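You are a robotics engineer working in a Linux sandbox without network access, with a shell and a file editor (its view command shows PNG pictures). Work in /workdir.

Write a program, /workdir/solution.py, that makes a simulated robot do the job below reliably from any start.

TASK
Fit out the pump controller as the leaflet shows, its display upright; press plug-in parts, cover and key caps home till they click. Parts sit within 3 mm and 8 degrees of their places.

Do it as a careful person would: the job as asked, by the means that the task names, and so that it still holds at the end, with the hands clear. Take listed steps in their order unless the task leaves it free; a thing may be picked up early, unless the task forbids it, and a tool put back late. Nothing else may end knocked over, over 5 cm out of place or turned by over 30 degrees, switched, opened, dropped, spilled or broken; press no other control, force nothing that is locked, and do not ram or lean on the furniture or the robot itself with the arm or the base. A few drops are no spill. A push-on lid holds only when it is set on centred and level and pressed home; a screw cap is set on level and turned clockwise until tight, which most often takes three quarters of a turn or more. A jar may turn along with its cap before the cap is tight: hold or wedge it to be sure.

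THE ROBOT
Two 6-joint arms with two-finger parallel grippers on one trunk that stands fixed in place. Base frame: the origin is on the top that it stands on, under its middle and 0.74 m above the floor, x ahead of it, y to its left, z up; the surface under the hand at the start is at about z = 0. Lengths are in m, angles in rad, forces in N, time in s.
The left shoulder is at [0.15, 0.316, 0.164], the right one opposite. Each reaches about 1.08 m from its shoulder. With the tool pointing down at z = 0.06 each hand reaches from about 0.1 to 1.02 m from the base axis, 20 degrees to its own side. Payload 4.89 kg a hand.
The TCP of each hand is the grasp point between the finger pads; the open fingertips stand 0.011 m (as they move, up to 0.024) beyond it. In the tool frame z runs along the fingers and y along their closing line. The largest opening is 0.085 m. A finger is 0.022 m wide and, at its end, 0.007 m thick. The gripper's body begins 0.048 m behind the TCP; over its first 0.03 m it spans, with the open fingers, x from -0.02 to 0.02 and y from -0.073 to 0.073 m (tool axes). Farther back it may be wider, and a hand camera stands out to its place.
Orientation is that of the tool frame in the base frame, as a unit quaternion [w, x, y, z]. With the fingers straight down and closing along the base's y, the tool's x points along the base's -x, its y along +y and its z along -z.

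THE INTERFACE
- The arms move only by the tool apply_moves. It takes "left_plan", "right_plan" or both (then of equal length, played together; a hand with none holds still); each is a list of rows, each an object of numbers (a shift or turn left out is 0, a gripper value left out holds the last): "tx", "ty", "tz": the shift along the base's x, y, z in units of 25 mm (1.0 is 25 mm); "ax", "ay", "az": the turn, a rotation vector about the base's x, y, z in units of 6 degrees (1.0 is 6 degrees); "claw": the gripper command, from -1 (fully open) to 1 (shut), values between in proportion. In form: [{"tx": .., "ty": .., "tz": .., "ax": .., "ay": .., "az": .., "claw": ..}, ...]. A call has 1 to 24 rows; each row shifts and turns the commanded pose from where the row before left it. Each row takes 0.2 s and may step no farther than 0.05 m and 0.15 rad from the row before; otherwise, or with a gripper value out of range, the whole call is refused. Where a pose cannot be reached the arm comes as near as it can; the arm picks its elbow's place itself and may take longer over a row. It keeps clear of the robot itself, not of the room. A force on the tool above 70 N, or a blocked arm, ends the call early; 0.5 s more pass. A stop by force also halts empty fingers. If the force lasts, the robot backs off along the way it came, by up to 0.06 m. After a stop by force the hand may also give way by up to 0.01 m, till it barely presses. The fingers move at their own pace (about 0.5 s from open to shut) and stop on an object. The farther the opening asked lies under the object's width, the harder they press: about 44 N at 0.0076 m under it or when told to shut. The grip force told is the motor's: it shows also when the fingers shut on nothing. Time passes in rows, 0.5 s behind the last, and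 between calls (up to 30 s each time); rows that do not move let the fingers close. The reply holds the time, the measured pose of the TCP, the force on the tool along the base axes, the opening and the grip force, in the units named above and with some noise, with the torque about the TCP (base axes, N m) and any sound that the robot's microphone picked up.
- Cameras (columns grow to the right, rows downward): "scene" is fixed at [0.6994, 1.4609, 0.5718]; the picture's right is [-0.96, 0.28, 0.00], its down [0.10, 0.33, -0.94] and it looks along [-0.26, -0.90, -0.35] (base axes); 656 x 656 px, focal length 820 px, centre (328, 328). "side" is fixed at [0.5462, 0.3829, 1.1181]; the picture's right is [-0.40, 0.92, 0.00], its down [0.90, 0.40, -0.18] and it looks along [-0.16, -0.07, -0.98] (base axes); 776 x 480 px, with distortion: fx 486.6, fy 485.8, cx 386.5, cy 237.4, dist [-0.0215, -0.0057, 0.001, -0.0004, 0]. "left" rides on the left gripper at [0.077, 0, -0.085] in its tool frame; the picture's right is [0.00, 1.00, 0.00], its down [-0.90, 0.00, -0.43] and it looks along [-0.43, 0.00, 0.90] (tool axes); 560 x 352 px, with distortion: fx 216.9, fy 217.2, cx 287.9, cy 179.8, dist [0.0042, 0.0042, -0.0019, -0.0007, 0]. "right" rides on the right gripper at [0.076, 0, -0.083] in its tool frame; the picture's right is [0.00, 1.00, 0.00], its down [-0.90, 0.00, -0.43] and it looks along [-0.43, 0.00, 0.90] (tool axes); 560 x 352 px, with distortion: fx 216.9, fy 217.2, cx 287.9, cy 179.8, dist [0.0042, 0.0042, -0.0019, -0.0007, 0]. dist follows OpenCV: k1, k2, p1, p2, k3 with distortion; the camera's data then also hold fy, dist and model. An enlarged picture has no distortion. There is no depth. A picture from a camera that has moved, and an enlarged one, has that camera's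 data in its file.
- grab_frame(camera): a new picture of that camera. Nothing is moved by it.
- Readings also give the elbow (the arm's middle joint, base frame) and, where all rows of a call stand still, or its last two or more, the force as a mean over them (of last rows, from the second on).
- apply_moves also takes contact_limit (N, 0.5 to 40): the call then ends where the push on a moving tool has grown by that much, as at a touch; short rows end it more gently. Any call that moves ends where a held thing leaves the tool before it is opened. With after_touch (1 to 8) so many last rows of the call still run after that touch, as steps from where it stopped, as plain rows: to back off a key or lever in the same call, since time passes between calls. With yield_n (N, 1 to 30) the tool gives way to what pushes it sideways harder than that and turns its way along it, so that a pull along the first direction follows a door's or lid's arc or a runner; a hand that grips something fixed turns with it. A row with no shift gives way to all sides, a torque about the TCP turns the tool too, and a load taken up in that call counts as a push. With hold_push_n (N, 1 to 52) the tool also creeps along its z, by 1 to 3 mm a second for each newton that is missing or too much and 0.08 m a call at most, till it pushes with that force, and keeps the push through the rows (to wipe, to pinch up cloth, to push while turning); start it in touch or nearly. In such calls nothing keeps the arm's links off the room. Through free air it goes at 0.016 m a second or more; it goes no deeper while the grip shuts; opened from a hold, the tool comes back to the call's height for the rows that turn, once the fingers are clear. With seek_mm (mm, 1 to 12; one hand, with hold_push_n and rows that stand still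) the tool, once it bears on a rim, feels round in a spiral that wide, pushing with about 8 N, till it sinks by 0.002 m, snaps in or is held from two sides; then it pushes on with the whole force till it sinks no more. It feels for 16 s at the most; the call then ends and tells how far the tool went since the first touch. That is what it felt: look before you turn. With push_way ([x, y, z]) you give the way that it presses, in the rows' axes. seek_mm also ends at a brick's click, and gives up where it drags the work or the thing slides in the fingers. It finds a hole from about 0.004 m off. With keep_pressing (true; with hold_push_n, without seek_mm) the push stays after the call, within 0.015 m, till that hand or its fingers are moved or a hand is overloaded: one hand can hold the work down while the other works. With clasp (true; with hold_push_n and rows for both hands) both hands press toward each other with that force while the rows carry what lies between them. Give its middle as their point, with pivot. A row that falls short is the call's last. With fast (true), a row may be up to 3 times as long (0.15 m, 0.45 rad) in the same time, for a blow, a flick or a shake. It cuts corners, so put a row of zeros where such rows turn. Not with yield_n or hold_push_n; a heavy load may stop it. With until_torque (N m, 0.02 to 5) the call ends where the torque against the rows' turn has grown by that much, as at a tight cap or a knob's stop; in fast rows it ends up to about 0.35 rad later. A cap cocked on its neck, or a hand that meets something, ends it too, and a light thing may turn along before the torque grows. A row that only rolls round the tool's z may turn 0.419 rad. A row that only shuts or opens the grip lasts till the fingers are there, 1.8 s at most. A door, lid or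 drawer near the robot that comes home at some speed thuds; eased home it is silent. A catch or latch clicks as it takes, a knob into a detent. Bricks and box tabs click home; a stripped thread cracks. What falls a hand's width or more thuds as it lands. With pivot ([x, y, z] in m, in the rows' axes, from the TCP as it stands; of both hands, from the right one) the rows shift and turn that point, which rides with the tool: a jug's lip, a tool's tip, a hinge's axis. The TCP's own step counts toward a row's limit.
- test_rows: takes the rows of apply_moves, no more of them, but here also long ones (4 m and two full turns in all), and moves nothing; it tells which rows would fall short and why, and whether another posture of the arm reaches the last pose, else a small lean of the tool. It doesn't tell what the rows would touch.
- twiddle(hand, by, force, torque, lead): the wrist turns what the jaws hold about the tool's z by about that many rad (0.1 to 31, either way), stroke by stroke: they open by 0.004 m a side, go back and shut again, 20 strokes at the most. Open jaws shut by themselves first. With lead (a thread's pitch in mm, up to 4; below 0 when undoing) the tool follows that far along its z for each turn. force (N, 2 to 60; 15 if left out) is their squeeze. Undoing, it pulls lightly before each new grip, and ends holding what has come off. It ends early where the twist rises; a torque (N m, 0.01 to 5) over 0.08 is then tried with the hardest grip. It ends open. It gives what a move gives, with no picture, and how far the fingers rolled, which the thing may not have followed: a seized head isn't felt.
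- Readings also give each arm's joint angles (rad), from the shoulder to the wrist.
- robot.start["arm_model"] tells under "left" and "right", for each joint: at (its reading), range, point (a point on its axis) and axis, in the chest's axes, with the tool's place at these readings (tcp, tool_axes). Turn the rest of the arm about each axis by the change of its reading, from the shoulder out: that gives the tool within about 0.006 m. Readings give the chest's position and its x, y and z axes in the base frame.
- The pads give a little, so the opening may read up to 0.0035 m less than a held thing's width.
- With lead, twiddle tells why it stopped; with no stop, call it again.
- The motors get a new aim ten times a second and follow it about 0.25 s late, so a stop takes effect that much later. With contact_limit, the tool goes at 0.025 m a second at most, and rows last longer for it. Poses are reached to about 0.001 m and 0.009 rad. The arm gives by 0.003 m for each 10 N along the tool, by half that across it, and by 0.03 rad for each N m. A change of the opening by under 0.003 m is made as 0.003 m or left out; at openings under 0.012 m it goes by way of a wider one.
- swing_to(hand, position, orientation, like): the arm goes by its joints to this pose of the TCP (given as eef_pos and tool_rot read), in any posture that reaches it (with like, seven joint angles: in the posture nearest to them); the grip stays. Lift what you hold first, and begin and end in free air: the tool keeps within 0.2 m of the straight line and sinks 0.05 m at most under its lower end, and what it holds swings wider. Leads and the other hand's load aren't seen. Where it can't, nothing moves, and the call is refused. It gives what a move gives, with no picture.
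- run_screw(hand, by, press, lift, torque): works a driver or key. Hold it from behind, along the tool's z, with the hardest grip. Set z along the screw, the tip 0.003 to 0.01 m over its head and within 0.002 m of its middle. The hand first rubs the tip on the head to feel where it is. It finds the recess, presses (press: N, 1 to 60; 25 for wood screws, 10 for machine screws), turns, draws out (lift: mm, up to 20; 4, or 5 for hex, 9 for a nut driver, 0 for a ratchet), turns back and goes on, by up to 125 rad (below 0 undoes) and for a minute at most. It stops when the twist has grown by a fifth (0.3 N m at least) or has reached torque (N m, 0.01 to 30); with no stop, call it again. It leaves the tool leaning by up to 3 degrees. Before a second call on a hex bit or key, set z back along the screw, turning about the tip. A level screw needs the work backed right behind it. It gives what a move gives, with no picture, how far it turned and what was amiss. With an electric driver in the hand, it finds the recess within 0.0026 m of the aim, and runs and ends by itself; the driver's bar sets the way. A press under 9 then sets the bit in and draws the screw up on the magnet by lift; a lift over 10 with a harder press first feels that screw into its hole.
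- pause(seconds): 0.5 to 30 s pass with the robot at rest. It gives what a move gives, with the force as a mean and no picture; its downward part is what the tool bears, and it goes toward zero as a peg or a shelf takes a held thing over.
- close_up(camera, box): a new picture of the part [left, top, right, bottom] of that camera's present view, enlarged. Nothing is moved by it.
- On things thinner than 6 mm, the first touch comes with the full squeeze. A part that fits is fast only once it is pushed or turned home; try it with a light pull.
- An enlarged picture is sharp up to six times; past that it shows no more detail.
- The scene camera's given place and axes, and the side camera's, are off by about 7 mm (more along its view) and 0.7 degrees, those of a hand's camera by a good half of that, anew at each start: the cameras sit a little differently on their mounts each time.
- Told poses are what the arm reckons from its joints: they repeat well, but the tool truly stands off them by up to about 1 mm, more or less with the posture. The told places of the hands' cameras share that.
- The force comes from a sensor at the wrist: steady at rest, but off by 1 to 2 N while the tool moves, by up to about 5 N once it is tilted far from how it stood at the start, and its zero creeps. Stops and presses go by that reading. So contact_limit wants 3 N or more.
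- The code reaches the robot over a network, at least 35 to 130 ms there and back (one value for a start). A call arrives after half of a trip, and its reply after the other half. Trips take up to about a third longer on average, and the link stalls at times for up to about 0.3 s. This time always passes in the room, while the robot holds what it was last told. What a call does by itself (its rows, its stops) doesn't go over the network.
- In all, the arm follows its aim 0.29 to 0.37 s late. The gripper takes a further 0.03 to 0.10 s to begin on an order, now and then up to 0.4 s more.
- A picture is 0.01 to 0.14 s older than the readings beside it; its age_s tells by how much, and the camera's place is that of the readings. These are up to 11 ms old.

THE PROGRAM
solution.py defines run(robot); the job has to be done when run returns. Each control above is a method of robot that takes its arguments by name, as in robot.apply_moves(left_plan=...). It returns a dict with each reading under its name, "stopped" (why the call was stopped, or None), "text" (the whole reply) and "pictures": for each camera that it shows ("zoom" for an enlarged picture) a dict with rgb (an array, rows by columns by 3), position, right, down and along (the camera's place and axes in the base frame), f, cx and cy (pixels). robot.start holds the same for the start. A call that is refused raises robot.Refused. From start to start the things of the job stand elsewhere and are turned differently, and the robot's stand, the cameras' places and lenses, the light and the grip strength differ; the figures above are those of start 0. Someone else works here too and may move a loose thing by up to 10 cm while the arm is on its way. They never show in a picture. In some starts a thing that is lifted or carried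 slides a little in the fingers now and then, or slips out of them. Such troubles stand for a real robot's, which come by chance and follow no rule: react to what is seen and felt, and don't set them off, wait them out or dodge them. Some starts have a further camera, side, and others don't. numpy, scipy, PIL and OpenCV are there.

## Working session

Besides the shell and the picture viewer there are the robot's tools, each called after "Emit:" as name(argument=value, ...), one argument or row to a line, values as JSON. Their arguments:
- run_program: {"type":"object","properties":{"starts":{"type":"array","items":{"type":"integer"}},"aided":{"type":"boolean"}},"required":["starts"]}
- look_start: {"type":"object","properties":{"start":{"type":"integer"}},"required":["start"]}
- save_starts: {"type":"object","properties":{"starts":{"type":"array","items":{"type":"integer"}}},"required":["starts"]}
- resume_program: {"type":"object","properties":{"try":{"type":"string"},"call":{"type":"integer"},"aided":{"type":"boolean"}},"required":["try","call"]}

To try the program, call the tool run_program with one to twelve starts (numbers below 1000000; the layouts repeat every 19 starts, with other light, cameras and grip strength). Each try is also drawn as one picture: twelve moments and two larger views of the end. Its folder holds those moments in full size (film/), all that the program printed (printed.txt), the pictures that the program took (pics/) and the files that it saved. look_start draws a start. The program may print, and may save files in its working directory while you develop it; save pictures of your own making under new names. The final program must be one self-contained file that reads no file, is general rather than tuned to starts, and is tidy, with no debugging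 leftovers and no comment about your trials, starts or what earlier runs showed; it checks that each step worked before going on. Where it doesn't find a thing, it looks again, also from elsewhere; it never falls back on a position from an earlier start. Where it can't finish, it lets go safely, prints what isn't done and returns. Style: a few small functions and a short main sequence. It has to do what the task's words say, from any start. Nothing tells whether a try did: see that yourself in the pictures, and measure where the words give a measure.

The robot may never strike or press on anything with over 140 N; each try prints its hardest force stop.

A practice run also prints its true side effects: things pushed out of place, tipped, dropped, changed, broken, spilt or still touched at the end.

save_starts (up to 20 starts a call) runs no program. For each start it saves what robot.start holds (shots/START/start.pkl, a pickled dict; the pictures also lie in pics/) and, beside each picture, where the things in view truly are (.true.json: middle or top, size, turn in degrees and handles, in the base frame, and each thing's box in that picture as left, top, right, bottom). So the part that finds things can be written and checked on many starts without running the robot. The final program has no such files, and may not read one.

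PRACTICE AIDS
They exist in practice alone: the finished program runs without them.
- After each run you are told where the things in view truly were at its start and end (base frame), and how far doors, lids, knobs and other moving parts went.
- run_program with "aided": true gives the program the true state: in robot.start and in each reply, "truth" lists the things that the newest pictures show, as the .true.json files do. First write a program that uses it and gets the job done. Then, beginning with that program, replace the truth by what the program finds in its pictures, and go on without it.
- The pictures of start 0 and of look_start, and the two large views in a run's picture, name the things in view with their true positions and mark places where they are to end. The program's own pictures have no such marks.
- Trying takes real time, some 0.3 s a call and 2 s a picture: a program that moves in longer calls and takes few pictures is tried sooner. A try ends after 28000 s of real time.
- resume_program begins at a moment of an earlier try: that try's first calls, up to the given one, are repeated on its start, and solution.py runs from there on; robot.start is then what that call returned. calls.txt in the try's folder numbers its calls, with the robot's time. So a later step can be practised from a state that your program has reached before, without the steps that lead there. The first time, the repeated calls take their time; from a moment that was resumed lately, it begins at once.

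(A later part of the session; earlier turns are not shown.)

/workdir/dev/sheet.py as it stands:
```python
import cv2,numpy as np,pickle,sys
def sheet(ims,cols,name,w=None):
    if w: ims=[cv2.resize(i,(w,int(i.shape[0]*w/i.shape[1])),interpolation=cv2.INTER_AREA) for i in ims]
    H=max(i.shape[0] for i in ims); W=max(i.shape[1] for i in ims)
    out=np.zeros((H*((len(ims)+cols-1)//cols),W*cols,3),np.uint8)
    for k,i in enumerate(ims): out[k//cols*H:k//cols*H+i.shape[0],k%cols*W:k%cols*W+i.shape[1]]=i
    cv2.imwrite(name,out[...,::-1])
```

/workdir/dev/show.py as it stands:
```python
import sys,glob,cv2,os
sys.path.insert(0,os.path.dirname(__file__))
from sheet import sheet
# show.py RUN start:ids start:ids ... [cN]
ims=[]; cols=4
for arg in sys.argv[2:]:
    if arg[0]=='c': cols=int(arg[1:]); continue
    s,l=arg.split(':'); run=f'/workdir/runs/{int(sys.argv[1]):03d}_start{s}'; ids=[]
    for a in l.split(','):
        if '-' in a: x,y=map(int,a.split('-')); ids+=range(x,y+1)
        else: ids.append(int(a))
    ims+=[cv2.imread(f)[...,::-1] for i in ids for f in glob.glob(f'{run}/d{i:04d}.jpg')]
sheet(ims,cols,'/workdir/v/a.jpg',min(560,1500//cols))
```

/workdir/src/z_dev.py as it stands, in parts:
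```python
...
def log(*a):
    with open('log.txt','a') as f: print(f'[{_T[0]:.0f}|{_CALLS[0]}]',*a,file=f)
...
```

```bash
cd /workdir; cat > dev/lg.sh <<'E'
#!/bin/bash
# lg.sh RUN START from to  : log without survey noise
grep -v -E 'identify.* no |^\S+ wide' runs/$(printf %03d $1)_start$2/log.txt | sed -n '/SURVEY/,$p' | sed -n "${3:-1},${4:-60}p" | cut -c1-${5:-230}
E
chmod +x dev/lg.sh; dev/lg.sh 12 0 1 95
```

```text
[109|87] SURVEY missing []
[117|93] locate grey plug left True ['#36', '#37'] [0.99, 0.98] (438.5,70.6,7.0) +x off=0.0 yaw=103.5 moved [-0.8, -0.1, 0.0] [-0.0, -0.0, -0.7]
[117|93] seating_plan grey plug left False 0.0s
[133|103] take grey plug left #38 a=0.93 seen [-0.3, 0.0, -0.0] [0.0, -0.0, 0.1] width 14.1/14/26 tool (433.1,95.9,52.8) -z off=35.2 yaw=-76.4 held [0.4, -0.0, -0.5] [0.2, -0.2, -0.0]
[133|103] MISHAP in put_down there is no room to put it down
[137|105] hold True #39 a=0.95 slid [-0.8, 0.1, 0.4] [0.3, -5.5, -0.4] w=14.1
[147|109] hold True #40 a=0.86 slid [1.7, -0.6, 0.9] [-0.3, 4.8, -0.3] w=14.1
[153|112]   send {'contact_limit': 3} stopped: stopped in row 13 (left hand): the force on the tool changed by as much as was asked; the  heard: None F [1.3, 2.1, -1.6] part in housing (77.6,127.2,6.5) +x off=0.1 yaw=15.4 {}
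[155|114] put grey plug (441.9,85.8,6.5) +x off=0.1 yaw=-119.6
[165|122] locate grey plug left True ['#41', '#42'] [0.95, 0.93] (442.4,86.0,7.0) +x off=0.0 yaw=-119.9 moved [0.4, 0.2, 0.5] [0.1, 0.0, -0.3]
[165|122] seating_plan grey plug left False 0.0s
[176|131] take grey plug left #43 a=0.93 seen [-0.2, -0.0, -0.0] [-0.0, -0.0, -0.4] width 14.1/14/26 tool (429.2,64.3,53.8) -z off=35.2 yaw=59.7 held [-0.7, 0.0, 0.3] [-0.0, -0.2, -0.0]
[176|131] MISHAP in put_down there is no room to put it down
[181|133] hold True #44 a=0.93 slid [0.1, -0.3, 0.5] [-0.1, 0.5, -0.2] w=14.1
[189|137] hold True #45 a=0.77 slid [-1.6, 1.0, -0.6] [0.4, -0.5, 0.3] w=14.1
[196|140]   send {'contact_limit': 3} stopped: stopped in row 13 (left hand): the force on the tool changed by as much as was asked; the  heard: None F [-1.6, -2.3, 2.2] part in housing (106.0,135.5,6.1) +x off=0.3 yaw=-164.8 {}
[198|142] put grey plug (427.8,59.8,6.1) +x off=0.3 yaw=60.3
[207|150] locate grey plug left True ['#46', '#47'] [0.93, 0.98] (428.0,59.5,7.0) +x off=0.0 yaw=60.1 moved [0.3, -0.3, 0.9] [0.1, 0.2, -0.1]
[207|150] seating_plan grey plug left False 0.0s
[218|159] take grey plug left #48 a=0.94 seen [-0.0, 0.0, -0.0] [-0.0, -0.0, 0.3] width 14.1/14/26 tool (440.6,81.8,53.2) -z off=34.8 yaw=-119.6 held [0.3, -0.0, -0.2] [0.2, 0.2, -0.0]
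[218|159] MISHAP in put_down there is no room to put it down
[224|161] hold True #49 a=0.86 slid [-0.3, 0.5, 0.2] [0.4, 0.6, -0.2] w=14.1
[225|164] hold True #50 a=1.00 slid [-0.7, -0.1, 0.9] [0.2, -4.2, -0.6] w=14.1
[231|167]   send {'contact_limit': 3} stopped: stopped in row 12 (left hand): the force on the tool changed by as much as was asked; the  heard: None F [-1.3, -3.0, 2.4] part in housing (105.8,135.4,6.3) +x off=0.1 yaw=-164.9 {}
[234|169] put grey plug (427.8,60.0,6.3) +x off=0.1 yaw=60.1
[243|177] locate grey plug left True ['#51', '#52'] [0.98, 0.94] (427.7,59.6,7.0) +x off=0.0 yaw=58.8 moved [-0.1, -0.4, 0.7] [0.1, 0.0, -1.3]
[243|177] seating_plan grey plug left False 0.0s
[260|187] take grey plug left #53 a=1.00 seen [0.0, -0.2, -0.0] [-0.0, 0.0, 0.4] width 14.1/14/26 tool (441.1,81.7,53.5) -z off=34.8 yaw=58.9 held [-0.5, 0.1, 0.4] [-0.3, -0.2, -0.3]
[265|190] hold True #54 a=0.97 slid [0.0, -0.5, 1.0] [-0.3, 0.2, 0.2] w=14.1
[270|193]   send {'contact_limit': 3} stopped: stopped in row 12 (left hand): the force on the tool changed by as much as was asked; the  heard: None F [0.6, 2.8, -3.4] part in housing (91.7,130.4,0.3) +z off=0.3 yaw=-15.3 {}
[272|195] put grey plug (434.3,73.5,0.3) +z off=0.3 yaw=-150.2
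[290|205] take grey plug left #55 a=0.97 seen [-0.5, 0.1, -0.0] [0.0, 0.0, 0.3] width 14.1/14/26 tool (434.2,73.5,65.3) -z off=0.5 yaw=-59.7 held [-0.2, -0.1, 0.2] [0.2, -0.2, 0.1]
[292|208] hold True #56 a=0.94 slid [-0.8, -0.5, 0.4] [-0.3, 0.5, 0.0] w=14.1
[292|209] housing #57 [-0.4, -0.2, 0.0] [0.0, 0.0, 0.0]
[297|212]   send {'contact_limit': 5} stopped: stopped in row 6 (left hand): the force on the tool changed by as much as was asked; the c heard: None F [0.1, 0.6, 0.9] part in housing (-68.0,-31.4,28.0) +z off=0.2 yaw=0.3 {}
[301|213]   send {'hold_push_n': 30, 'seek_mm': 3} stopped: stopped in row 10 (left hand): it sank and bears again, or is held from two sides; the com heard: snap F [-0.1, 0.0, 1.9] part in housing (-68.2,-31.1,20.6) +z off=0.7 ya
[304|216] housing #58 [0.4, -0.2, 0.0] [0.0, 0.0, -0.0]
[304|217] proud #59 -0.5732469921705814 a=0.98
[304|217] DONE grey plug cpu 39
[311|223] locate orange plug left True ['#60', '#61'] [0.99, 0.93] (451.9,133.6,7.0) +x off=0.0 yaw=-2.0 moved [-0.7, -0.4, 0.0] [0.0, 0.0, 0.8]
[311|223] seating_plan orange plug left False 0.0s
[322|232] take orange plug left #62 a=0.95 seen [-0.2, 0.2, -0.0] [0.0, -0.0, -0.2] width 18.6/19/31 tool (477.6,133.0,52.4) -z off=35.1 yaw=177.4 held [-0.1, -0.1, -0.1] [0.2, -0.1, -0.3]
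[322|232] MISHAP in put_down there is no room to put it down
[326|234] hold True #63 a=0.93 slid [0.3, 0.7, 1.0] [0.3, 0.2, 0.3] w=18.6
[330|237] hold True #64 a=0.99 slid [-0.8, -0.1, -0.3] [0.1, 2.1, -0.9] w=18.6
[336|240]   send {'contact_limit': 3} stopped: stopped in row 13 (left hand): the force on the tool changed by as much as was asked; the  heard: None F [-1.2, -1.9, 2.1] part in housing (47.1,129.1,6.2) +x off=0.3 yaw=-164.9 {}
[338|242] put orange plug (464.8,105.6,6.2) +x off=0.3 yaw=60.2
[347|250] locate orange plug left True ['#65', '#66'] [0.94, 0.97] (464.7,105.7,7.0) +x off=0.0 yaw=59.0 moved [-0.1, 0.1, 0.8] [0.2, -0.2, -1.1]
[347|250] seating_plan orange plug left False 0.0s
[364|260] take orange plug left #67 a=0.93 seen [0.1, -0.1, -0.1] [0.0, 0.0, 0.3] width 18.6/19/31 tool (478.4,127.5,54.0) -z off=34.9 yaw=59.7 held [0.5, -0.0, 0.8] [-0.3, -0.0, 0.3]
[369|263] hold True #68 a=0.97 slid [-0.9, -0.7, 0.9] [-0.3, 0.1, -0.4] w=18.6
[374|266]   send {'contact_limit': 3} stopped: stopped in row 12 (left hand): the force on the tool changed by as much as was asked; the  heard: None F [1.0, 2.0, -3.9] part in housing (92.3,130.9,0.2) +z off=0.2 yaw=-14.8 {}
[377|268] put orange plug (434.2,72.3,0.2) +z off=0.2 yaw=-149.8
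[394|278] take orange plug left #69 a=1.00 seen [-0.2, 0.0, -0.0] [0.0, -0.0, 0.3] width 14.1/14/26 tool (433.0,72.9,65.1) -z off=0.0 yaw=-59.6 held [0.4, 0.0, -0.2] [-0.1, -0.1, -0.1]
[397|281] hold True #70 a=1.00 slid [-0.6, -0.7, 1.2] [-0.7, 1.8, -0.1] w=14.1
[397|282] housing #71 [-0.1, -0.0, 0.0] [0.0, 0.0, 0.0]
[401|285]   send {'contact_limit': 5} stopped: stopped in row 6 (left hand): the force on the tool changed by as much as was asked; the c heard: None F [0.0, -0.4, 0.2] part in housing (-68.5,-0.0,27.3) +z off=0.3 yaw=-0.0 {}
[406|286]   send {'hold_push_n': 30, 'seek_mm': 3} stopped: stopped in row 10 (left hand): it sank and bears again, or is held from two sides; the com heard: snap F [-1.2, -0.9, 0.7] part in housing (-68.8,0.0,19.8) +z off=1.1 yaw
[408|289] housing #72 [0.6, 0.4, 0.0] [0.0, 0.0, -0.0]
[408|290] proud #73 -1.0405037937656338 a=1.00
[408|290] DONE orange plug cpu 46
[416|296] locate green plug left True ['#74', '#75'] [0.89, 0.98] (759.1,407.4,7.0) +x off=0.0 yaw=-45.4 moved [-2.5, -1.5, 0.0] [-0.0, 0.0, 0.2]
[416|296] seating_plan green plug left False 0.0s
[428|305] take green plug left #76 a=0.99 seen [-0.1, 0.3, -0.0] [-0.0, -0.0, -0.0] width 23.9/24/36 tool (766.5,399.3,52.8) -z off=10.1 yaw=-45.2 held [-0.2, -0.0, -0.0] [0.5, -0.0, 0.3]
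[433|308] hold True #77 a=0.98 slid [-0.3, 0.9, 3.9] [0.3, 1.1, 0.2] w=23.9
[439|311]   send {'contact_limit': 3} stopped: stopped in row 13 (left hand): the force on the tool changed by as much as was asked; the  heard: None F [-0.1, -0.8, 0.6] part in housing (-169.6,-152.4,6.7) +x off=0.2 yaw=-15.4 {}
[441|313] put green plug (419.3,458.3,6.7) +x off=0.2 yaw=-150.4
[441|313] seating_plan green plug left False 0.0s
[450|322] take green plug left #78 a=1.00 seen [-0.3, 0.3, -0.0] [-0.0, -0.0, 0.3] width 23.9/24/36 tool (409.3,452.0,52.4) -z off=9.6 yaw=-150.0 held [-0.2, -0.0, 0.5] [0.2, 0.4, 0.1]
[452|325] hold True #79 a=1.00 slid [-0.6, 0.7, 0.9] [0.2, 0.1, 0.5] w=23.9
[458|328]   send {'contact_limit': 3} stopped: stopped in row 13 (left hand): the force on the tool changed by as much as was asked; the  heard: None F [0.1, -0.5, 0.9] part in housing (-170.4,-152.0,6.0) +x off=0.5 yaw=-15.1 {}
[460|330] put green plug (420.2,458.6,6.0) +x off=0.5 yaw=-150.1
[460|330] seating_plan green plug left False 0.0s
[470|339] take green plug left #80 a=0.99 seen [-0.5, 0.1, -0.0] [-0.0, 0.0, 0.2] width 23.9/24/36 tool (409.8,452.4,51.5) -z off=9.7 yaw=-149.6 held [-0.9, -0.1, -0.8] [-0.3, 0.1, 0.2]
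[471|342] hold True #81 a=0.98 slid [0.1, 1.1, 0.0] [0.6, 0.4, 0.1] w=23.9
[477|345]   send {'contact_limit': 3} stopped: stopped in row 15 (left hand): the force on the tool changed by as much as was asked; the  heard: None F [0.0, -0.4, 0.4] part in housing (-169.7,-151.3,5.6) +x off=0.1 yaw=-15.2 {}
[480|347] put green plug (420.2,457.6,5.6) +x off=0.1 yaw=-150.2
[480|347] seating_plan green plug left False 0.0s
[489|356] take green plug left #82 a=0.98 seen [0.1, -0.2, -0.0] [-0.0, 0.0, 0.1] width 23.9/24/36 tool (410.0,451.9,51.3) -z off=10.0 yaw=-150.1 held [-0.2, 0.0, -0.1] [-0.4, 0.0, -0.1]
[491|359] hold True #83 a=0.99 slid [-0.3, 1.0, -0.2] [0.6, 0.4, 0.0] w=23.9
[497|362]   send {'contact_limit': 3} stopped: stopped in row 13 (left hand): the force on the tool changed by as much as was asked; the  heard: None F [-0.3, -0.8, 0.4] part in housing (-169.0,-152.1,5.4) +x off=0.2 yaw=-15.0 {}
[499|364] put green plug (419.1,457.6,5.4) +x off=0.2 yaw=-149.9
[509|373] locate green plug left True ['#84', '#85'] [0.93, 0.99] (418.3,457.2,7.0) +x off=0.0 yaw=-149.3 moved [-0.8, -0.4, 1.6] [-0.1, -0.2, 0.6]
[509|373] seating_plan green plug left False 0.0s
[521|382] take green plug left #86 a=1.00 seen [0.1, -0.2, -0.0] [0.0, 0.0, -0.4] width 23.9/24/36 tool (408.5,451.9,53.1) -z off=9.7 yaw=-150.0 held [-0.4, 0.1, 0.8] [-0.2, 0.3, -0.2]
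[522|385] hold True #87 a=0.99 slid [-0.9, 0.8, 0.8] [0.1, 0.3, 0.8] w=23.9
[528|388]   send {'contact_limit': 3} stopped: stopped in row 14 (left hand): the force on the tool changed by as much as was asked; the  heard: None F [0.3, -0.8, 1.1] part in housing (-169.3,-151.6,5.9) +x off=0.4 yaw=-15.1 {}
[531|390] put green plug (419.6,457.4,5.9) +x off=0.4 yaw=-150.1
[531|390] seating_plan green plug left False 0.0s
[540|399] take green plug left #88 a=0.98 seen [-0.3, -0.1, -0.0] [-0.0, 0.0, 0.3] width 24.3/24/36 tool (408.7,451.6,52.2) -z off=10.4 yaw=-149.5 held [-0.3, -0.1, 0.4] [-0.1, -0.3, 0.3]
[542|402] hold True #89 a=0.98 slid [-0.2, 0.8, -0.0] [0.5, -0.5, -0.5] w=24.3
[547|405]   send {'contact_limit': 3} stopped: stopped in row 13 (left hand): the force on the tool changed by as much as was asked; the  heard: None F [0.3, -1.0, 0.2] part in housing (-169.3,-152.2,5.2) +x off=0.1 yaw=-15.3 {}
[550|407] put green plug (419.3,457.9,5.2) +x off=0.1 yaw=-150.3
[550|407] seating_plan green plug left False 0.0s
[559|416] take green plug left #90 a=0.98 seen [0.3, 0.0, 0.0] [-0.0, 0.0, 0.6] width 23.9/24/36 tool (409.8,452.7,50.6) -z off=10.3 yaw=-149.5 held [0.3, -0.1, -0.0] [-0.4, -0.1, 0.2]
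```

```bash
cd /workdir && grep -B6 -A12 'left the tool' runs/012_start0/log.txt | cut -c1-200 | head -32; python3 dev/show.py 12 0:38,39,40,49,50,54,55,56,57,58,59,77 c3
```

```text
[788|616] hold True #117 a=0.99 slid [-0.5, 0.7, 1.0] [0.5, 0.3, -0.2] w=23.9
[794|619]   send {'contact_limit': 3} stopped: stopped in row 13 (left hand): the force on the tool changed by as much as was asked; the  heard: None F [0.0, -1.3, 0.7] part in housing (-169.7,-151.9,
[796|621] put green plug (419.7,457.9,5.5) +x off=0.4 yaw=-149.9
[796|621] seating_plan green plug left False 0.0s
[806|630] take green plug left #118 a=0.98 seen [-0.0, 0.2, -0.0] [-0.0, 0.0, 0.0] width 24.3/24/36 tool (409.8,452.6,51.3) -z off=10.1 yaw=-149.9 held [0.2, 0.1, 0.2] [0.1, -0.0, -0.2]
[807|633] hold True #119 a=0.98 slid [-1.4, 1.1, -0.3] [0.6, 0.7, -0.3] w=24.3
[809|634]   send {} stopped: stopped in row 2 (left hand): the held thing left the tool; the commanded pose is now the  heard: None F [0.2, -1.4, 0.2] part in housing (-169.5,-152.6,27.0) +x off=0.2 y
[809|634] MISHAP in put_down stopped in row 2 (left hand): the held thing left the tool; the commanded pose is now the measured one
[842|657] locate green plug left True ['#120', '#121', '#122', '#123', '#124', '#125'] [0.98, 0.96, 0.85, 0.81, 0.92, 0.99] (418.5,456.5,7.0) +x off=0.0 yaw=-155.5 moved [-0.6, -1.8, -20.0] [-0.2, 0.2
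[842|657] seating_plan green plug left False 0.0s
[854|666] take green plug left #126 a=1.00 seen [-0.1, -0.1, -0.0] [-0.0, 0.0, -0.5] width 23.9/24/36 tool (408.1,451.5,52.3) -z off=9.9 yaw=-155.9 held [0.0, -0.0, -0.1] [0.2, 0.2, 0.1]
[856|669] hold True #127 a=0.99 slid [-0.7, 0.9, 0.9] [0.6, 0.3, -0.1] w=23.9
[862|672]   send {'contact_limit': 3} stopped: stopped in row 14 (left hand): the force on the tool changed by as much as was asked; the  heard: None F [-0.4, -0.5, 0.6] part in housing (-169.8,-151.5
[864|674] put green plug (420.1,457.7,5.8) +x off=0.3 yaw=-149.9
[864|674] seating_plan green plug left False 0.0s
[873|683] take green plug left #128 a=1.00 seen [-0.1, -0.0, -0.0] [-0.0, 0.0, 0.1] width 23.9/24/36 tool (410.5,452.2,51.9) -z off=9.9 yaw=-150.1 held [0.6, 0.1, 0.6] [-0.1, -0.1, -0.3]
[875|686] hold True #129 a=0.98 slid [-0.4, 1.0, 0.1] [0.6, 0.1, 0.1] w=23.9
[881|689]   send {'contact_limit': 3} stopped: stopped in row 14 (left hand): the force on the tool changed by as much as was asked; the  heard: None F [0.5, -1.0, 0.9] part in housing (-169.4,-151.7,
[884|691] put green plug (419.7,457.6,5.5) +x off=0.2 yaw=-149.9
[884|691] seating_plan green plug left False 0.0s
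```

View /workdir/v/a.jpg

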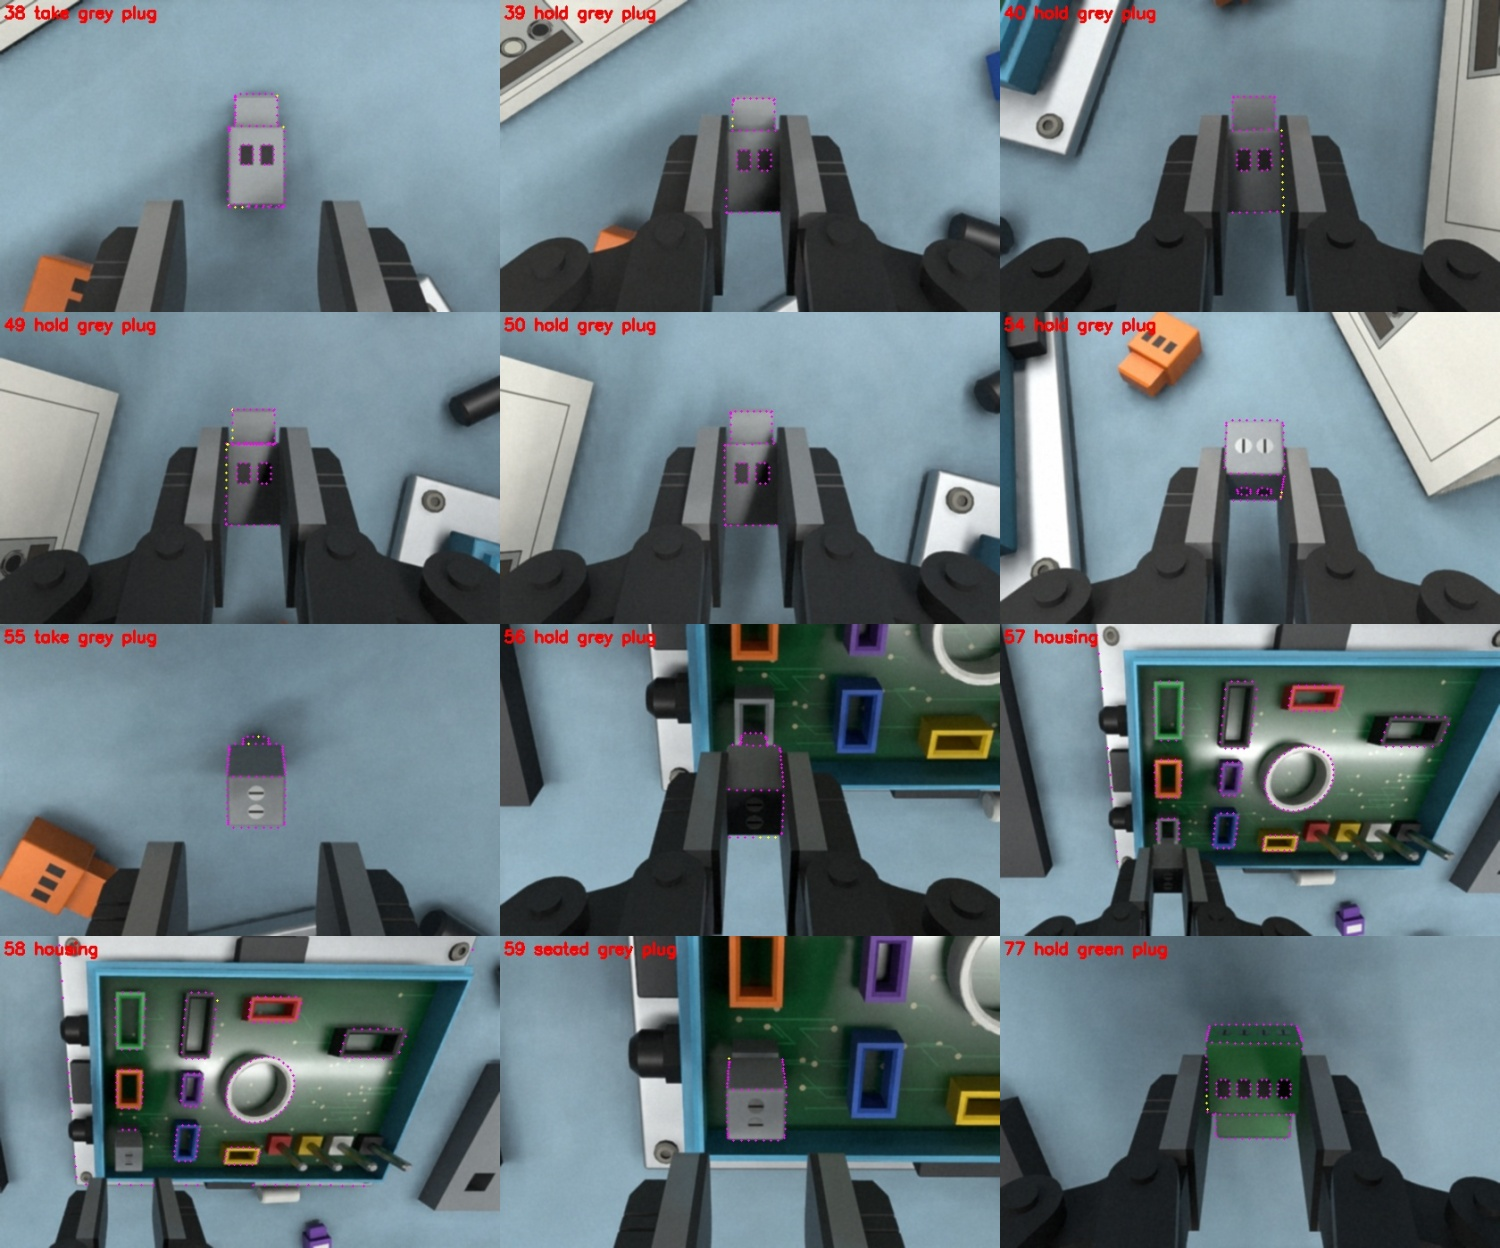

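```bash
cd /workdir && wc -l src/*.py
```

```text
  174 src/a_geometry.py
  166 src/b_things.py
  217 src/c_vision.py
  194 src/d_arm.py
  221 src/e_bench.py
  303 src/f_job.py
   26 src/z_data.py
   78 src/z_dev.py
    6 src/z_survey.py
 1385 total
```

```bash
cd /workdir && cat src/a_geometry.py src/b_things.py
```

```text
"""Fit out the pump controller: plug-in parts, cover and key caps, in the leaflet's order.

The hand cameras find every thing by matching a model of its edges. A part that lies on its side is
taken with a leaning hand and stood on its foot, then taken from above and pressed into its seat.
Lengths are in mm, angles in degrees, poses are 4 x 4 matrices in the robot's base frame.
"""
from collections import namedtuple
from functools import cache
from itertools import pairwise, product

import cv2
import numpy as np
from numpy.linalg import inv, norm
from scipy.linalg import block_diag
from scipy.optimize import least_squares
from scipy.spatial.distance import cdist
from scipy.spatial.transform import Rotation

# ---------------------------------------------------------------- geometry

X, Y, Z = np.eye(3)


def unit(vectors):
    return vectors / np.maximum(norm(vectors, axis=-1, keepdims=True), 1e-9)


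def frame(origin=(0, 0, 0), axes=np.eye(3)):
    pose = np.eye(4)
    pose[:3, :3], pose[:3, 3] = axes, origin
    return pose


def shift(x=0, y=0, z=0):
    return frame((x, y, z))


def turn(axis, degrees=1):
    return frame(axes=Rotation.from_rotvec(np.radians(degrees) * np.asarray(axis)).as_matrix())


def place(pose, points):
    return points @ pose[:3, :3].T + pose[:3, 3]


def step_between(a, b):
    """The shift and the rotation vector that lead from pose a to pose b."""
    return b[:3, 3] - a[:3, 3], Rotation.from_matrix(b[:3, :3] @ a[:3, :3].T).as_rotvec(degrees=True)


def stepped(pose, move, spin):
    return frame(pose[:3, 3] + move, turn(spin)[:3, :3] @ pose[:3, :3])


def is_near(a, b, millimetres, degrees):
    move, spin = step_between(a, b)
    return norm(move) < millimetres and norm(spin) < degrees


def heading_of(pose):
    return np.degrees(np.arctan2(pose[1, 0], pose[0, 0]))


def levelled(pose):
    """The pose upright on the bench, with its place and heading kept."""
    return shift(*pose[:2, 3]) @ turn(Z, heading_of(pose))


def line(a, b, millimetres=40, degrees=7):
    """Poses along the straight way from a to b, without a."""
    move, spin = step_between(a, b)
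    count = int(max(norm(move) / millimetres, norm(spin) / degrees)) + 1
    return [stepped(a, move * k / count, spin * k / count) for k in range(1, count + 1)]


def block(x, y, width, depth, bottom, top, is_round=False):
    return [x, y, (bottom + top) / 2, width / 2, depth / 2, (top - bottom) / 2, is_round]


def rod(x, y, diameter, bottom, top):
    return block(x, y, diameter, diameter, bottom, top, True)


def drum(diameter, length, chamfer=1.2):
    return [rod(0, 0, diameter, chamfer, length - chamfer), rod(0, 0, diameter - 2 * chamfer, 0, length)]


def segment(a, b, pitch):
    """Samples of a straight edge, each a point and a direction."""
    count = max(2, round(norm(b - a) / pitch))
    share = (np.arange(count)[:, None] + 0.8) / (count + 0.6)
    return np.hstack([a + (b - a) * share, np.tile(unit(b - a), (count, 1))])


def outline(centre, a, b, pitch):
    """Samples of the rectangle whose half sides are the vectors a and b."""
    corners = np.array([a + b, b - a, -a - b, a - b]) + centre
    return np.vstack([segment(corners[k - 1], corners[k], pitch) for k in range(4)])


def rectangle(x, y, width, depth, z, pitch=4):
    return outline((x, y, z), X * width / 2, Y * depth / 2, pitch)


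def circle(x, y, diameter, z, pitch=3):
    angles = np.linspace(0, 2 * np.pi, max(8, round(np.pi * diameter / pitch)), endpoint=False)[:, None]
    outward = X * np.cos(angles) + Y * np.sin(angles)
    return np.hstack([outward * diameter / 2 + (x, y, z), np.cross(Z, outward)])


def rims(solid, pitch):
    """Samples of all the edges of a block or rod."""
    x, y, z, a, b, c, is_round = solid
    if is_round:
        return np.vstack([circle(x, y, 2 * a, z + side * c, pitch) for side in (-1, 1)])
    corners = [np.array([x + i * a, y + j * b, z]) for i, j in product((-1, 1), repeat=2)]
    return np.vstack([rectangle(x, y, 2 * a, 2 * b, z + side * c, pitch) for side in (-1, 1)]
                     + [segment(corner - c * Z, corner + c * Z, pitch) for corner in corners])


def beyond_box(offset, half):
    return norm(np.maximum(offset - half, 0), axis=-1) + np.minimum((offset - half).max(-1), 0)


class Shape:
    """Upright blocks and rods, and the edges by which a camera knows them."""

    def __init__(self, solids, edges=(), pitch=None):
        table = np.array(solids, float)
        self.centres, self.halves, self.is_round = table[:, :3], table[:, 3:6], table[:, 6] > 0
        self.low, self.high = (self.centres - self.halves).min(0), (self.centres + self.halves).max(0)
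        self.middle, self.size, self.pitch = (self.low + self.high) / 2, self.high - self.low, pitch
        self.edges = np.vstack([np.empty((0, 6)), *edges, *(rims(solid, pitch) for solid in table if pitch)])

    def distance(self, points):
        """How far the points lie outside the shape; negative inside."""
        found = beyond_box(np.abs(points - self.middle), self.size / 2)
        near = found < 30
        offset = np.abs(points[near][:, None] - self.centres)
        offset[..., 0] = np.where(self.is_round, np.hypot(offset[..., 0], offset[..., 1]), offset[..., 0])
        offset[..., 1] *= ~self.is_round
        found[near] = beyond_box(offset, self.halves).min(-1)
        return found

    def hides(self, points, eye, margin=-0.15):
        """Whether the shape lies between each point and the eye."""
        start, way, halves = points[:, None] - self.centres, (eye - points)[:, None] + 1e-9, self.halves + margin
        near, far = np.sort([(-halves - start) / way, (halves - start) / way], axis=0)
        a, b = (way[..., :2] ** 2).sum(-1), (start[..., :2] * way[..., :2]).sum(-1)
        root = np.sqrt(np.maximum(b * b - a * ((start[..., :2] ** 2).sum(-1) - halves[:, 0] ** 2), 0))
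        enter = np.maximum(near.max(-1), np.where(self.is_round, (-b - root) / a, 0))
        leave = np.minimum(far.min(-1), np.where(self.is_round, (-b + root) / a, 1))
        return (np.maximum(enter, 0) < np.minimum(leave, 1)).any(1)

    def edges_from(self, eye):
        """The edge samples that show from the eye, the flanks of the rods included."""
        found = [self.edges]
        for centre, half in zip(self.centres[self.is_round], self.halves[self.is_round]) if self.pitch else ():
            across = unit(np.cross(Z, eye - centre)) * half[0]
            found += [segment(flank - half[2] * Z, flank + half[2] * Z, self.pitch)
                      for flank in (centre - across, centre + across)]
        found = np.vstack(found)
        return found[~self.hides(found[:, :3], eye)]

    def skin(self, spacing):
        """Points spread over the surface of each solid."""
        found = []
        for centre, half, is_round in zip(self.centres, self.halves, self.is_round):
            cube = np.array(list(product(*(np.linspace(-1, 1, int(2 * size / spacing) + 2) for size in half))))
            cube = cube[np.abs(cube).max(1) == 1]
            if is_round:
                cube[:, :2] /= np.maximum(norm(cube[:, :2], axis=1, keepdims=True), 1)
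            found.append(centre + half * cube)
        return np.vstack(found)


# ---------------------------------------------------------------- the things of the job

STUB = 9  # length of the end that goes into a socket
BOARD = 21  # height of a seated foot over the bench
KEYS = {"black": 75, "white": 57, "yellow": 39, "red": 21}  # x of the key stems
KEY_ROW = -34
TINTS = {"mat": (-0.19, 0.09), "grey": (-0.04, 0.02), "red": (0.6, 0), "orange": (0.5, -0.5), "yellow": (0.08, -0.7),
         "green": (-0.55, -0.35), "blue": (-0.42, 0.5), "purple": (0.2, 0.45)}  # log of red and blue over green


class Thing:
    """Anything on the bench. Its frame stands in the middle of its foot, z up; pose is None until it is seen."""

    def __init__(self, name, shape, colours=(), pose=None):
        self.name, self.shape, self.colours, self.pose = name, shape, colours, pose
        self.rests, self.seat, self.sign = [np.eye(4)], np.eye(4), None
        self.span = 1.8 * shape.size.max() + 30  # height of a picture that shows it well
        self.headings = np.arange(0, 360, 5 if self.span > 200 else 7.5)  # those at which it is looked for

    def distance(self, points):
        return self.shape.distance(place(inv(self.pose), points))

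    def centre(self):
        return place(self.pose, self.shape.middle)


class Part(Thing):
    """A thing to be fitted.

    seat: its pose in the housing. hold: how far over its foot the fingertips reach when it is pressed in.
    jaw: its width there. sign: what tells it from its half-turned twin, as light points and dark points of
    one face, that face's normal, and the half turn. rests: how it may lie, the upright way first.
    turns: the headings from which it can be taken from above. twins: those that leave it the same.
    """

    def __init__(self, name, shape, colours, seat, hold, jaw, sign=None, is_round=False):
        super().__init__(name, shape, colours)
        self.seat, self.hold, self.jaw, self.sign, self.is_fitted = seat, hold, jaw, sign, False
        self.rests = [self.resting(up) for up in ((Z, X, -Z) if is_round else (Z, X, -X, Y, -Y, -Z))]
        self.turns = [turn(Z, heading) for heading in range(0, 360, 15 if is_round else 180)]
        self.twins = self.turns if is_round or not sign else self.turns[:1]

    def resting(self, up):
        """Its pose on the bench, over the origin, with that axis of its own upward."""
        side = np.roll(np.abs(up), 1)
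        pose = frame(axes=[side, np.cross(up, side), up])
        return shift(*(Z * (self.shape.size @ np.abs(up)) / 2 - place(pose, self.shape.middle))) @ pose

    def nearest_rest(self, pose):
        return max((rest @ twin for rest in self.rests for twin in self.twins), key=lambda rest: rest[2, :3] @ pose[2, :3])


def half_turn(axis, about):
    return frame(about) @ turn(axis, 180) @ frame(-np.asarray(about))


def plug_in(name, colour, size, stub, seat, marks=(), light=True):
    """A body on a stub; marks (y, z, width, height) are a light label or dark wire holes on its +x face."""
    thick, wide, long = size
    spots = np.array([(thick / 2, y, z) for y, z, _, _ in marks])
    edges = [outline(spot, Y * w / 2, Z * h / 2, 2) for spot, (_, _, w, h) in zip(spots, marks)]
    shape = Shape([block(0, 0, *stub, 0, STUB), block(0, 0, thick, wide, STUB, long)], edges, pitch=2)
    sign = None
    if marks:
        beside = spots + Z * (marks[0][3] / 2 + 2)
        sign = (*((spots, beside) if light else (beside, spots)), X, half_turn(Z, shape.middle))
    return Part(name, shape, [colour], shift(*seat[:2], BOARD) @ turn(Z, seat[2]), 15.5, thick, sign)


def terminal_plug(colour, poles, stub, y):
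    holes = [(5.2 * k - 2.6 * (poles - 1), 16.4, 3.3, 5.1) for k in range(poles)]
    return plug_in(f"{colour} plug", colour, (14, 5 * poles + 4, 29), stub, (-68, y, 0), holes, light=False)


def capacitor():
    shape = Shape(drum(28, 55), [circle(0, 0, 21.7, 55), circle(0, 0, 28, 40), circle(0, 0, 28, 45.6)], pitch=3)
    sign = (circle(0, 0, 24, 55)[:, :3], circle(0, 0, 10, 55)[:, :3], Z, half_turn(X, shape.middle))
    return Part("capacitor", shape, ["grey", "black"], shift(z=BOARD), 38, 28, sign, is_round=True)


def display():
    shape = Shape([block(0, 0, 8, 24, 0, STUB), block(0, 0, 30, 50, STUB, 33)],
                  [rectangle(3.35, 0, 17.7, 44, 33, 2)], pitch=3)
    row = np.array([(0, y, 33) for y in (-20, -18, -16, 16, 18, 20)])
    sign = (row + 6.8 * X, row - 6.8 * X, Z, half_turn(Z, shape.middle))
    return Part("display", shape, ["black"], shift(52, 24, BOARD) @ turn(Z, 90), 19, 30, sign)


def cover():
    marks = [(52, 24, 45, 25), (-54, 0, 51, 33.3), (48, -48, 71.5, 11), (0, 0, 176, 116)]
    edges = [rectangle(*mark, 33) for mark in marks] + [circle(x, KEY_ROW, 13.8, 33) for x in KEYS.values()]
    shape = Shape([block(0, 0, 176, 116, 0, 33), rod(0, 0, 40, 33, 53)], edges + [circle(0, 0, 40, 53)])
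    part = Part("cover", shape, ["grey"], shift(z=30), 36, 40, is_round=True)
    part.rests = part.twins = [np.eye(4)]
    return part


def key_cap(colour):
    shape = Shape(drum(12, 26), pitch=2)
    sign = (circle(0, 0, 8.2, 0)[:, :3], circle(0, 0, 1.5, 0)[:, :3], -Z, half_turn(X, shape.middle))
    seat = shift(KEYS[colour], KEY_ROW, 45)
    return Part(f"{colour} key cap", shape, [colour.replace("white", "grey")], seat, 19.5, 12, sign, is_round=True)


def parts_in_order():
    return [
        terminal_plug("grey", 2, (7, 11), -31),
        terminal_plug("orange", 3, (8, 15), 0),
        terminal_plug("green", 4, (8, 20), 33),
        plug_in("blue relay", "blue", (13, 21, 27), (7, 17), (-35, -31, 0), [(0, 18, 16.4, 8.5)]),
        plug_in("flow module", "purple", (12, 16, 27), (5, 12), (-35, 0, 0), [(0, 18, 11.4, 8.6)]),
        plug_in("black relay", "black", (14, 29, 33), (9, 24), (-35, 31, 0), [(0, 21.3, 24.6, 14.4)]),
        plug_in("yellow fuse", "yellow", (12, 18, 25), (5, 14), (-2, -39, 90)),
        plug_in("red fuse", "red", (12, 22, 25), (5, 18), (0, 39, 90)),
        capacitor(),
        display(),
        cover(),
        *(key_cap(colour) for colour in KEYS),
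    ]


def housing():
    """The housing in its jig; x points away from the cable glands, y toward the leaflet."""
    sockets = [(-68, 33, 13.6, 25.6), (-68, 0, 13.6, 20.6), (-68, -31, 12.6, 16.6), (-35, 31, 14.6, 29.6),
               (-35, 0, 10.6, 17.6), (-35, -31, 12.6, 22.6), (0, 39, 23.6, 10.6), (-2, -39, 19.6, 10.6),
               (52, 24, 29.6, 13.6)]
    solids = [block(0, 0, 206.4, 146.2, 0, 8), block(0, 0, 176, 116, 0, 20), block(0, 0, 200, 30, 0, 16),
              block(0, 0, 30, 140, 0, 16), rod(0, 0, 35, 20, 31.7)]
    for side in (-1, 1):
        solids += [block(side * 85.5, 0, 5, 116, 0, 30), block(0, side * 55.5, 176, 5, 0, 30),
                   block(side * 84.4, 0, 2.7, 111.5, 30, 34), block(0, side * 54.4, 171.5, 2.7, 30, 34),
                   block(-95.5, side * 29, 15, 16, 8, 26)]
    solids += [block(*socket, 20, 30) for socket in sockets] + [rod(x, KEY_ROW, 4.4, 20, 52) for x in KEYS.values()]
    edges = [rectangle(*socket, 30) for socket in sockets] + [circle(0, 0, 35, 31.7), circle(0, 0, 28.6, 30.7)]
    return Thing("housing", Shape(solids, edges + [rectangle(0, 0, 206.4, 146.2, 8, 8)]), [*TINTS][1:] + ["black"])


def holder(colour, size, pockets):
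    edges = [rectangle(0, 0, *size, 14, 6)] + [rectangle(*pocket, 14, 6) for pocket in pockets]
    return Thing(f"{colour} holder", Shape([block(0, 0, *size, 0, 14)], edges), [colour])


def leaflet():
    """Its frame lies in the leaning front board."""
    panels = [(x, z, 49, 42.7) for x in (-150.6, -50.2, 50.2, 150.6) for z in (140, 228)]
    panels += [(-100.4, 52.5, 99, 42.2), (100.4, 52.5, 99, 42.2), (104, 46.5, 53, 34.5), (0, 151.5, 210, 151.5)]
    edges = [outline(x * X + z * Z, a * X, b * Z, 15) for x, z, a, b in panels]
    thing = Thing("leaflet", Shape([block(0, 50, 420, 100, 0, 303)], edges), ["grey"])
    thing.rests = [shift(y=-73) @ turn(X, -29)]
    return thing


def furnishings():
    return [
        leaflet(),
        holder("black", (144, 152), [(-48, 48, 9.3, 21.4), (0, 48, 9.3, 16.4), (48, 48, 8.3, 12.4), (-48, -6, 10.3, 25.4),
                                     (0, -6, 6.3, 13.4), (48, -6, 8.3, 18.4), (-30, -56, 19.4, 6.6), (30, -56, 15.4, 6.6)]),
        holder("grey", (172, 100), [(-38, 24, 25.6, 9.8), (44, 24, 29.8, 29.8)] + [(x, -26, 14, 14) for x in (-66, -22, 22, 66)]),
    ]


BACK_WALL = Shape([block(0, 500, 3000, 200, -100, 900)])  # in the housing's frame
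ARM_BASE = Shape([rod(0, 0, 160, 0, 250)])
MAST = Shape([rod(0, 0, 100, 0, 60), block(0, 0, 140, 60, 60, 105), block(-35, 0, 50, 36, 60, 1000)])
```

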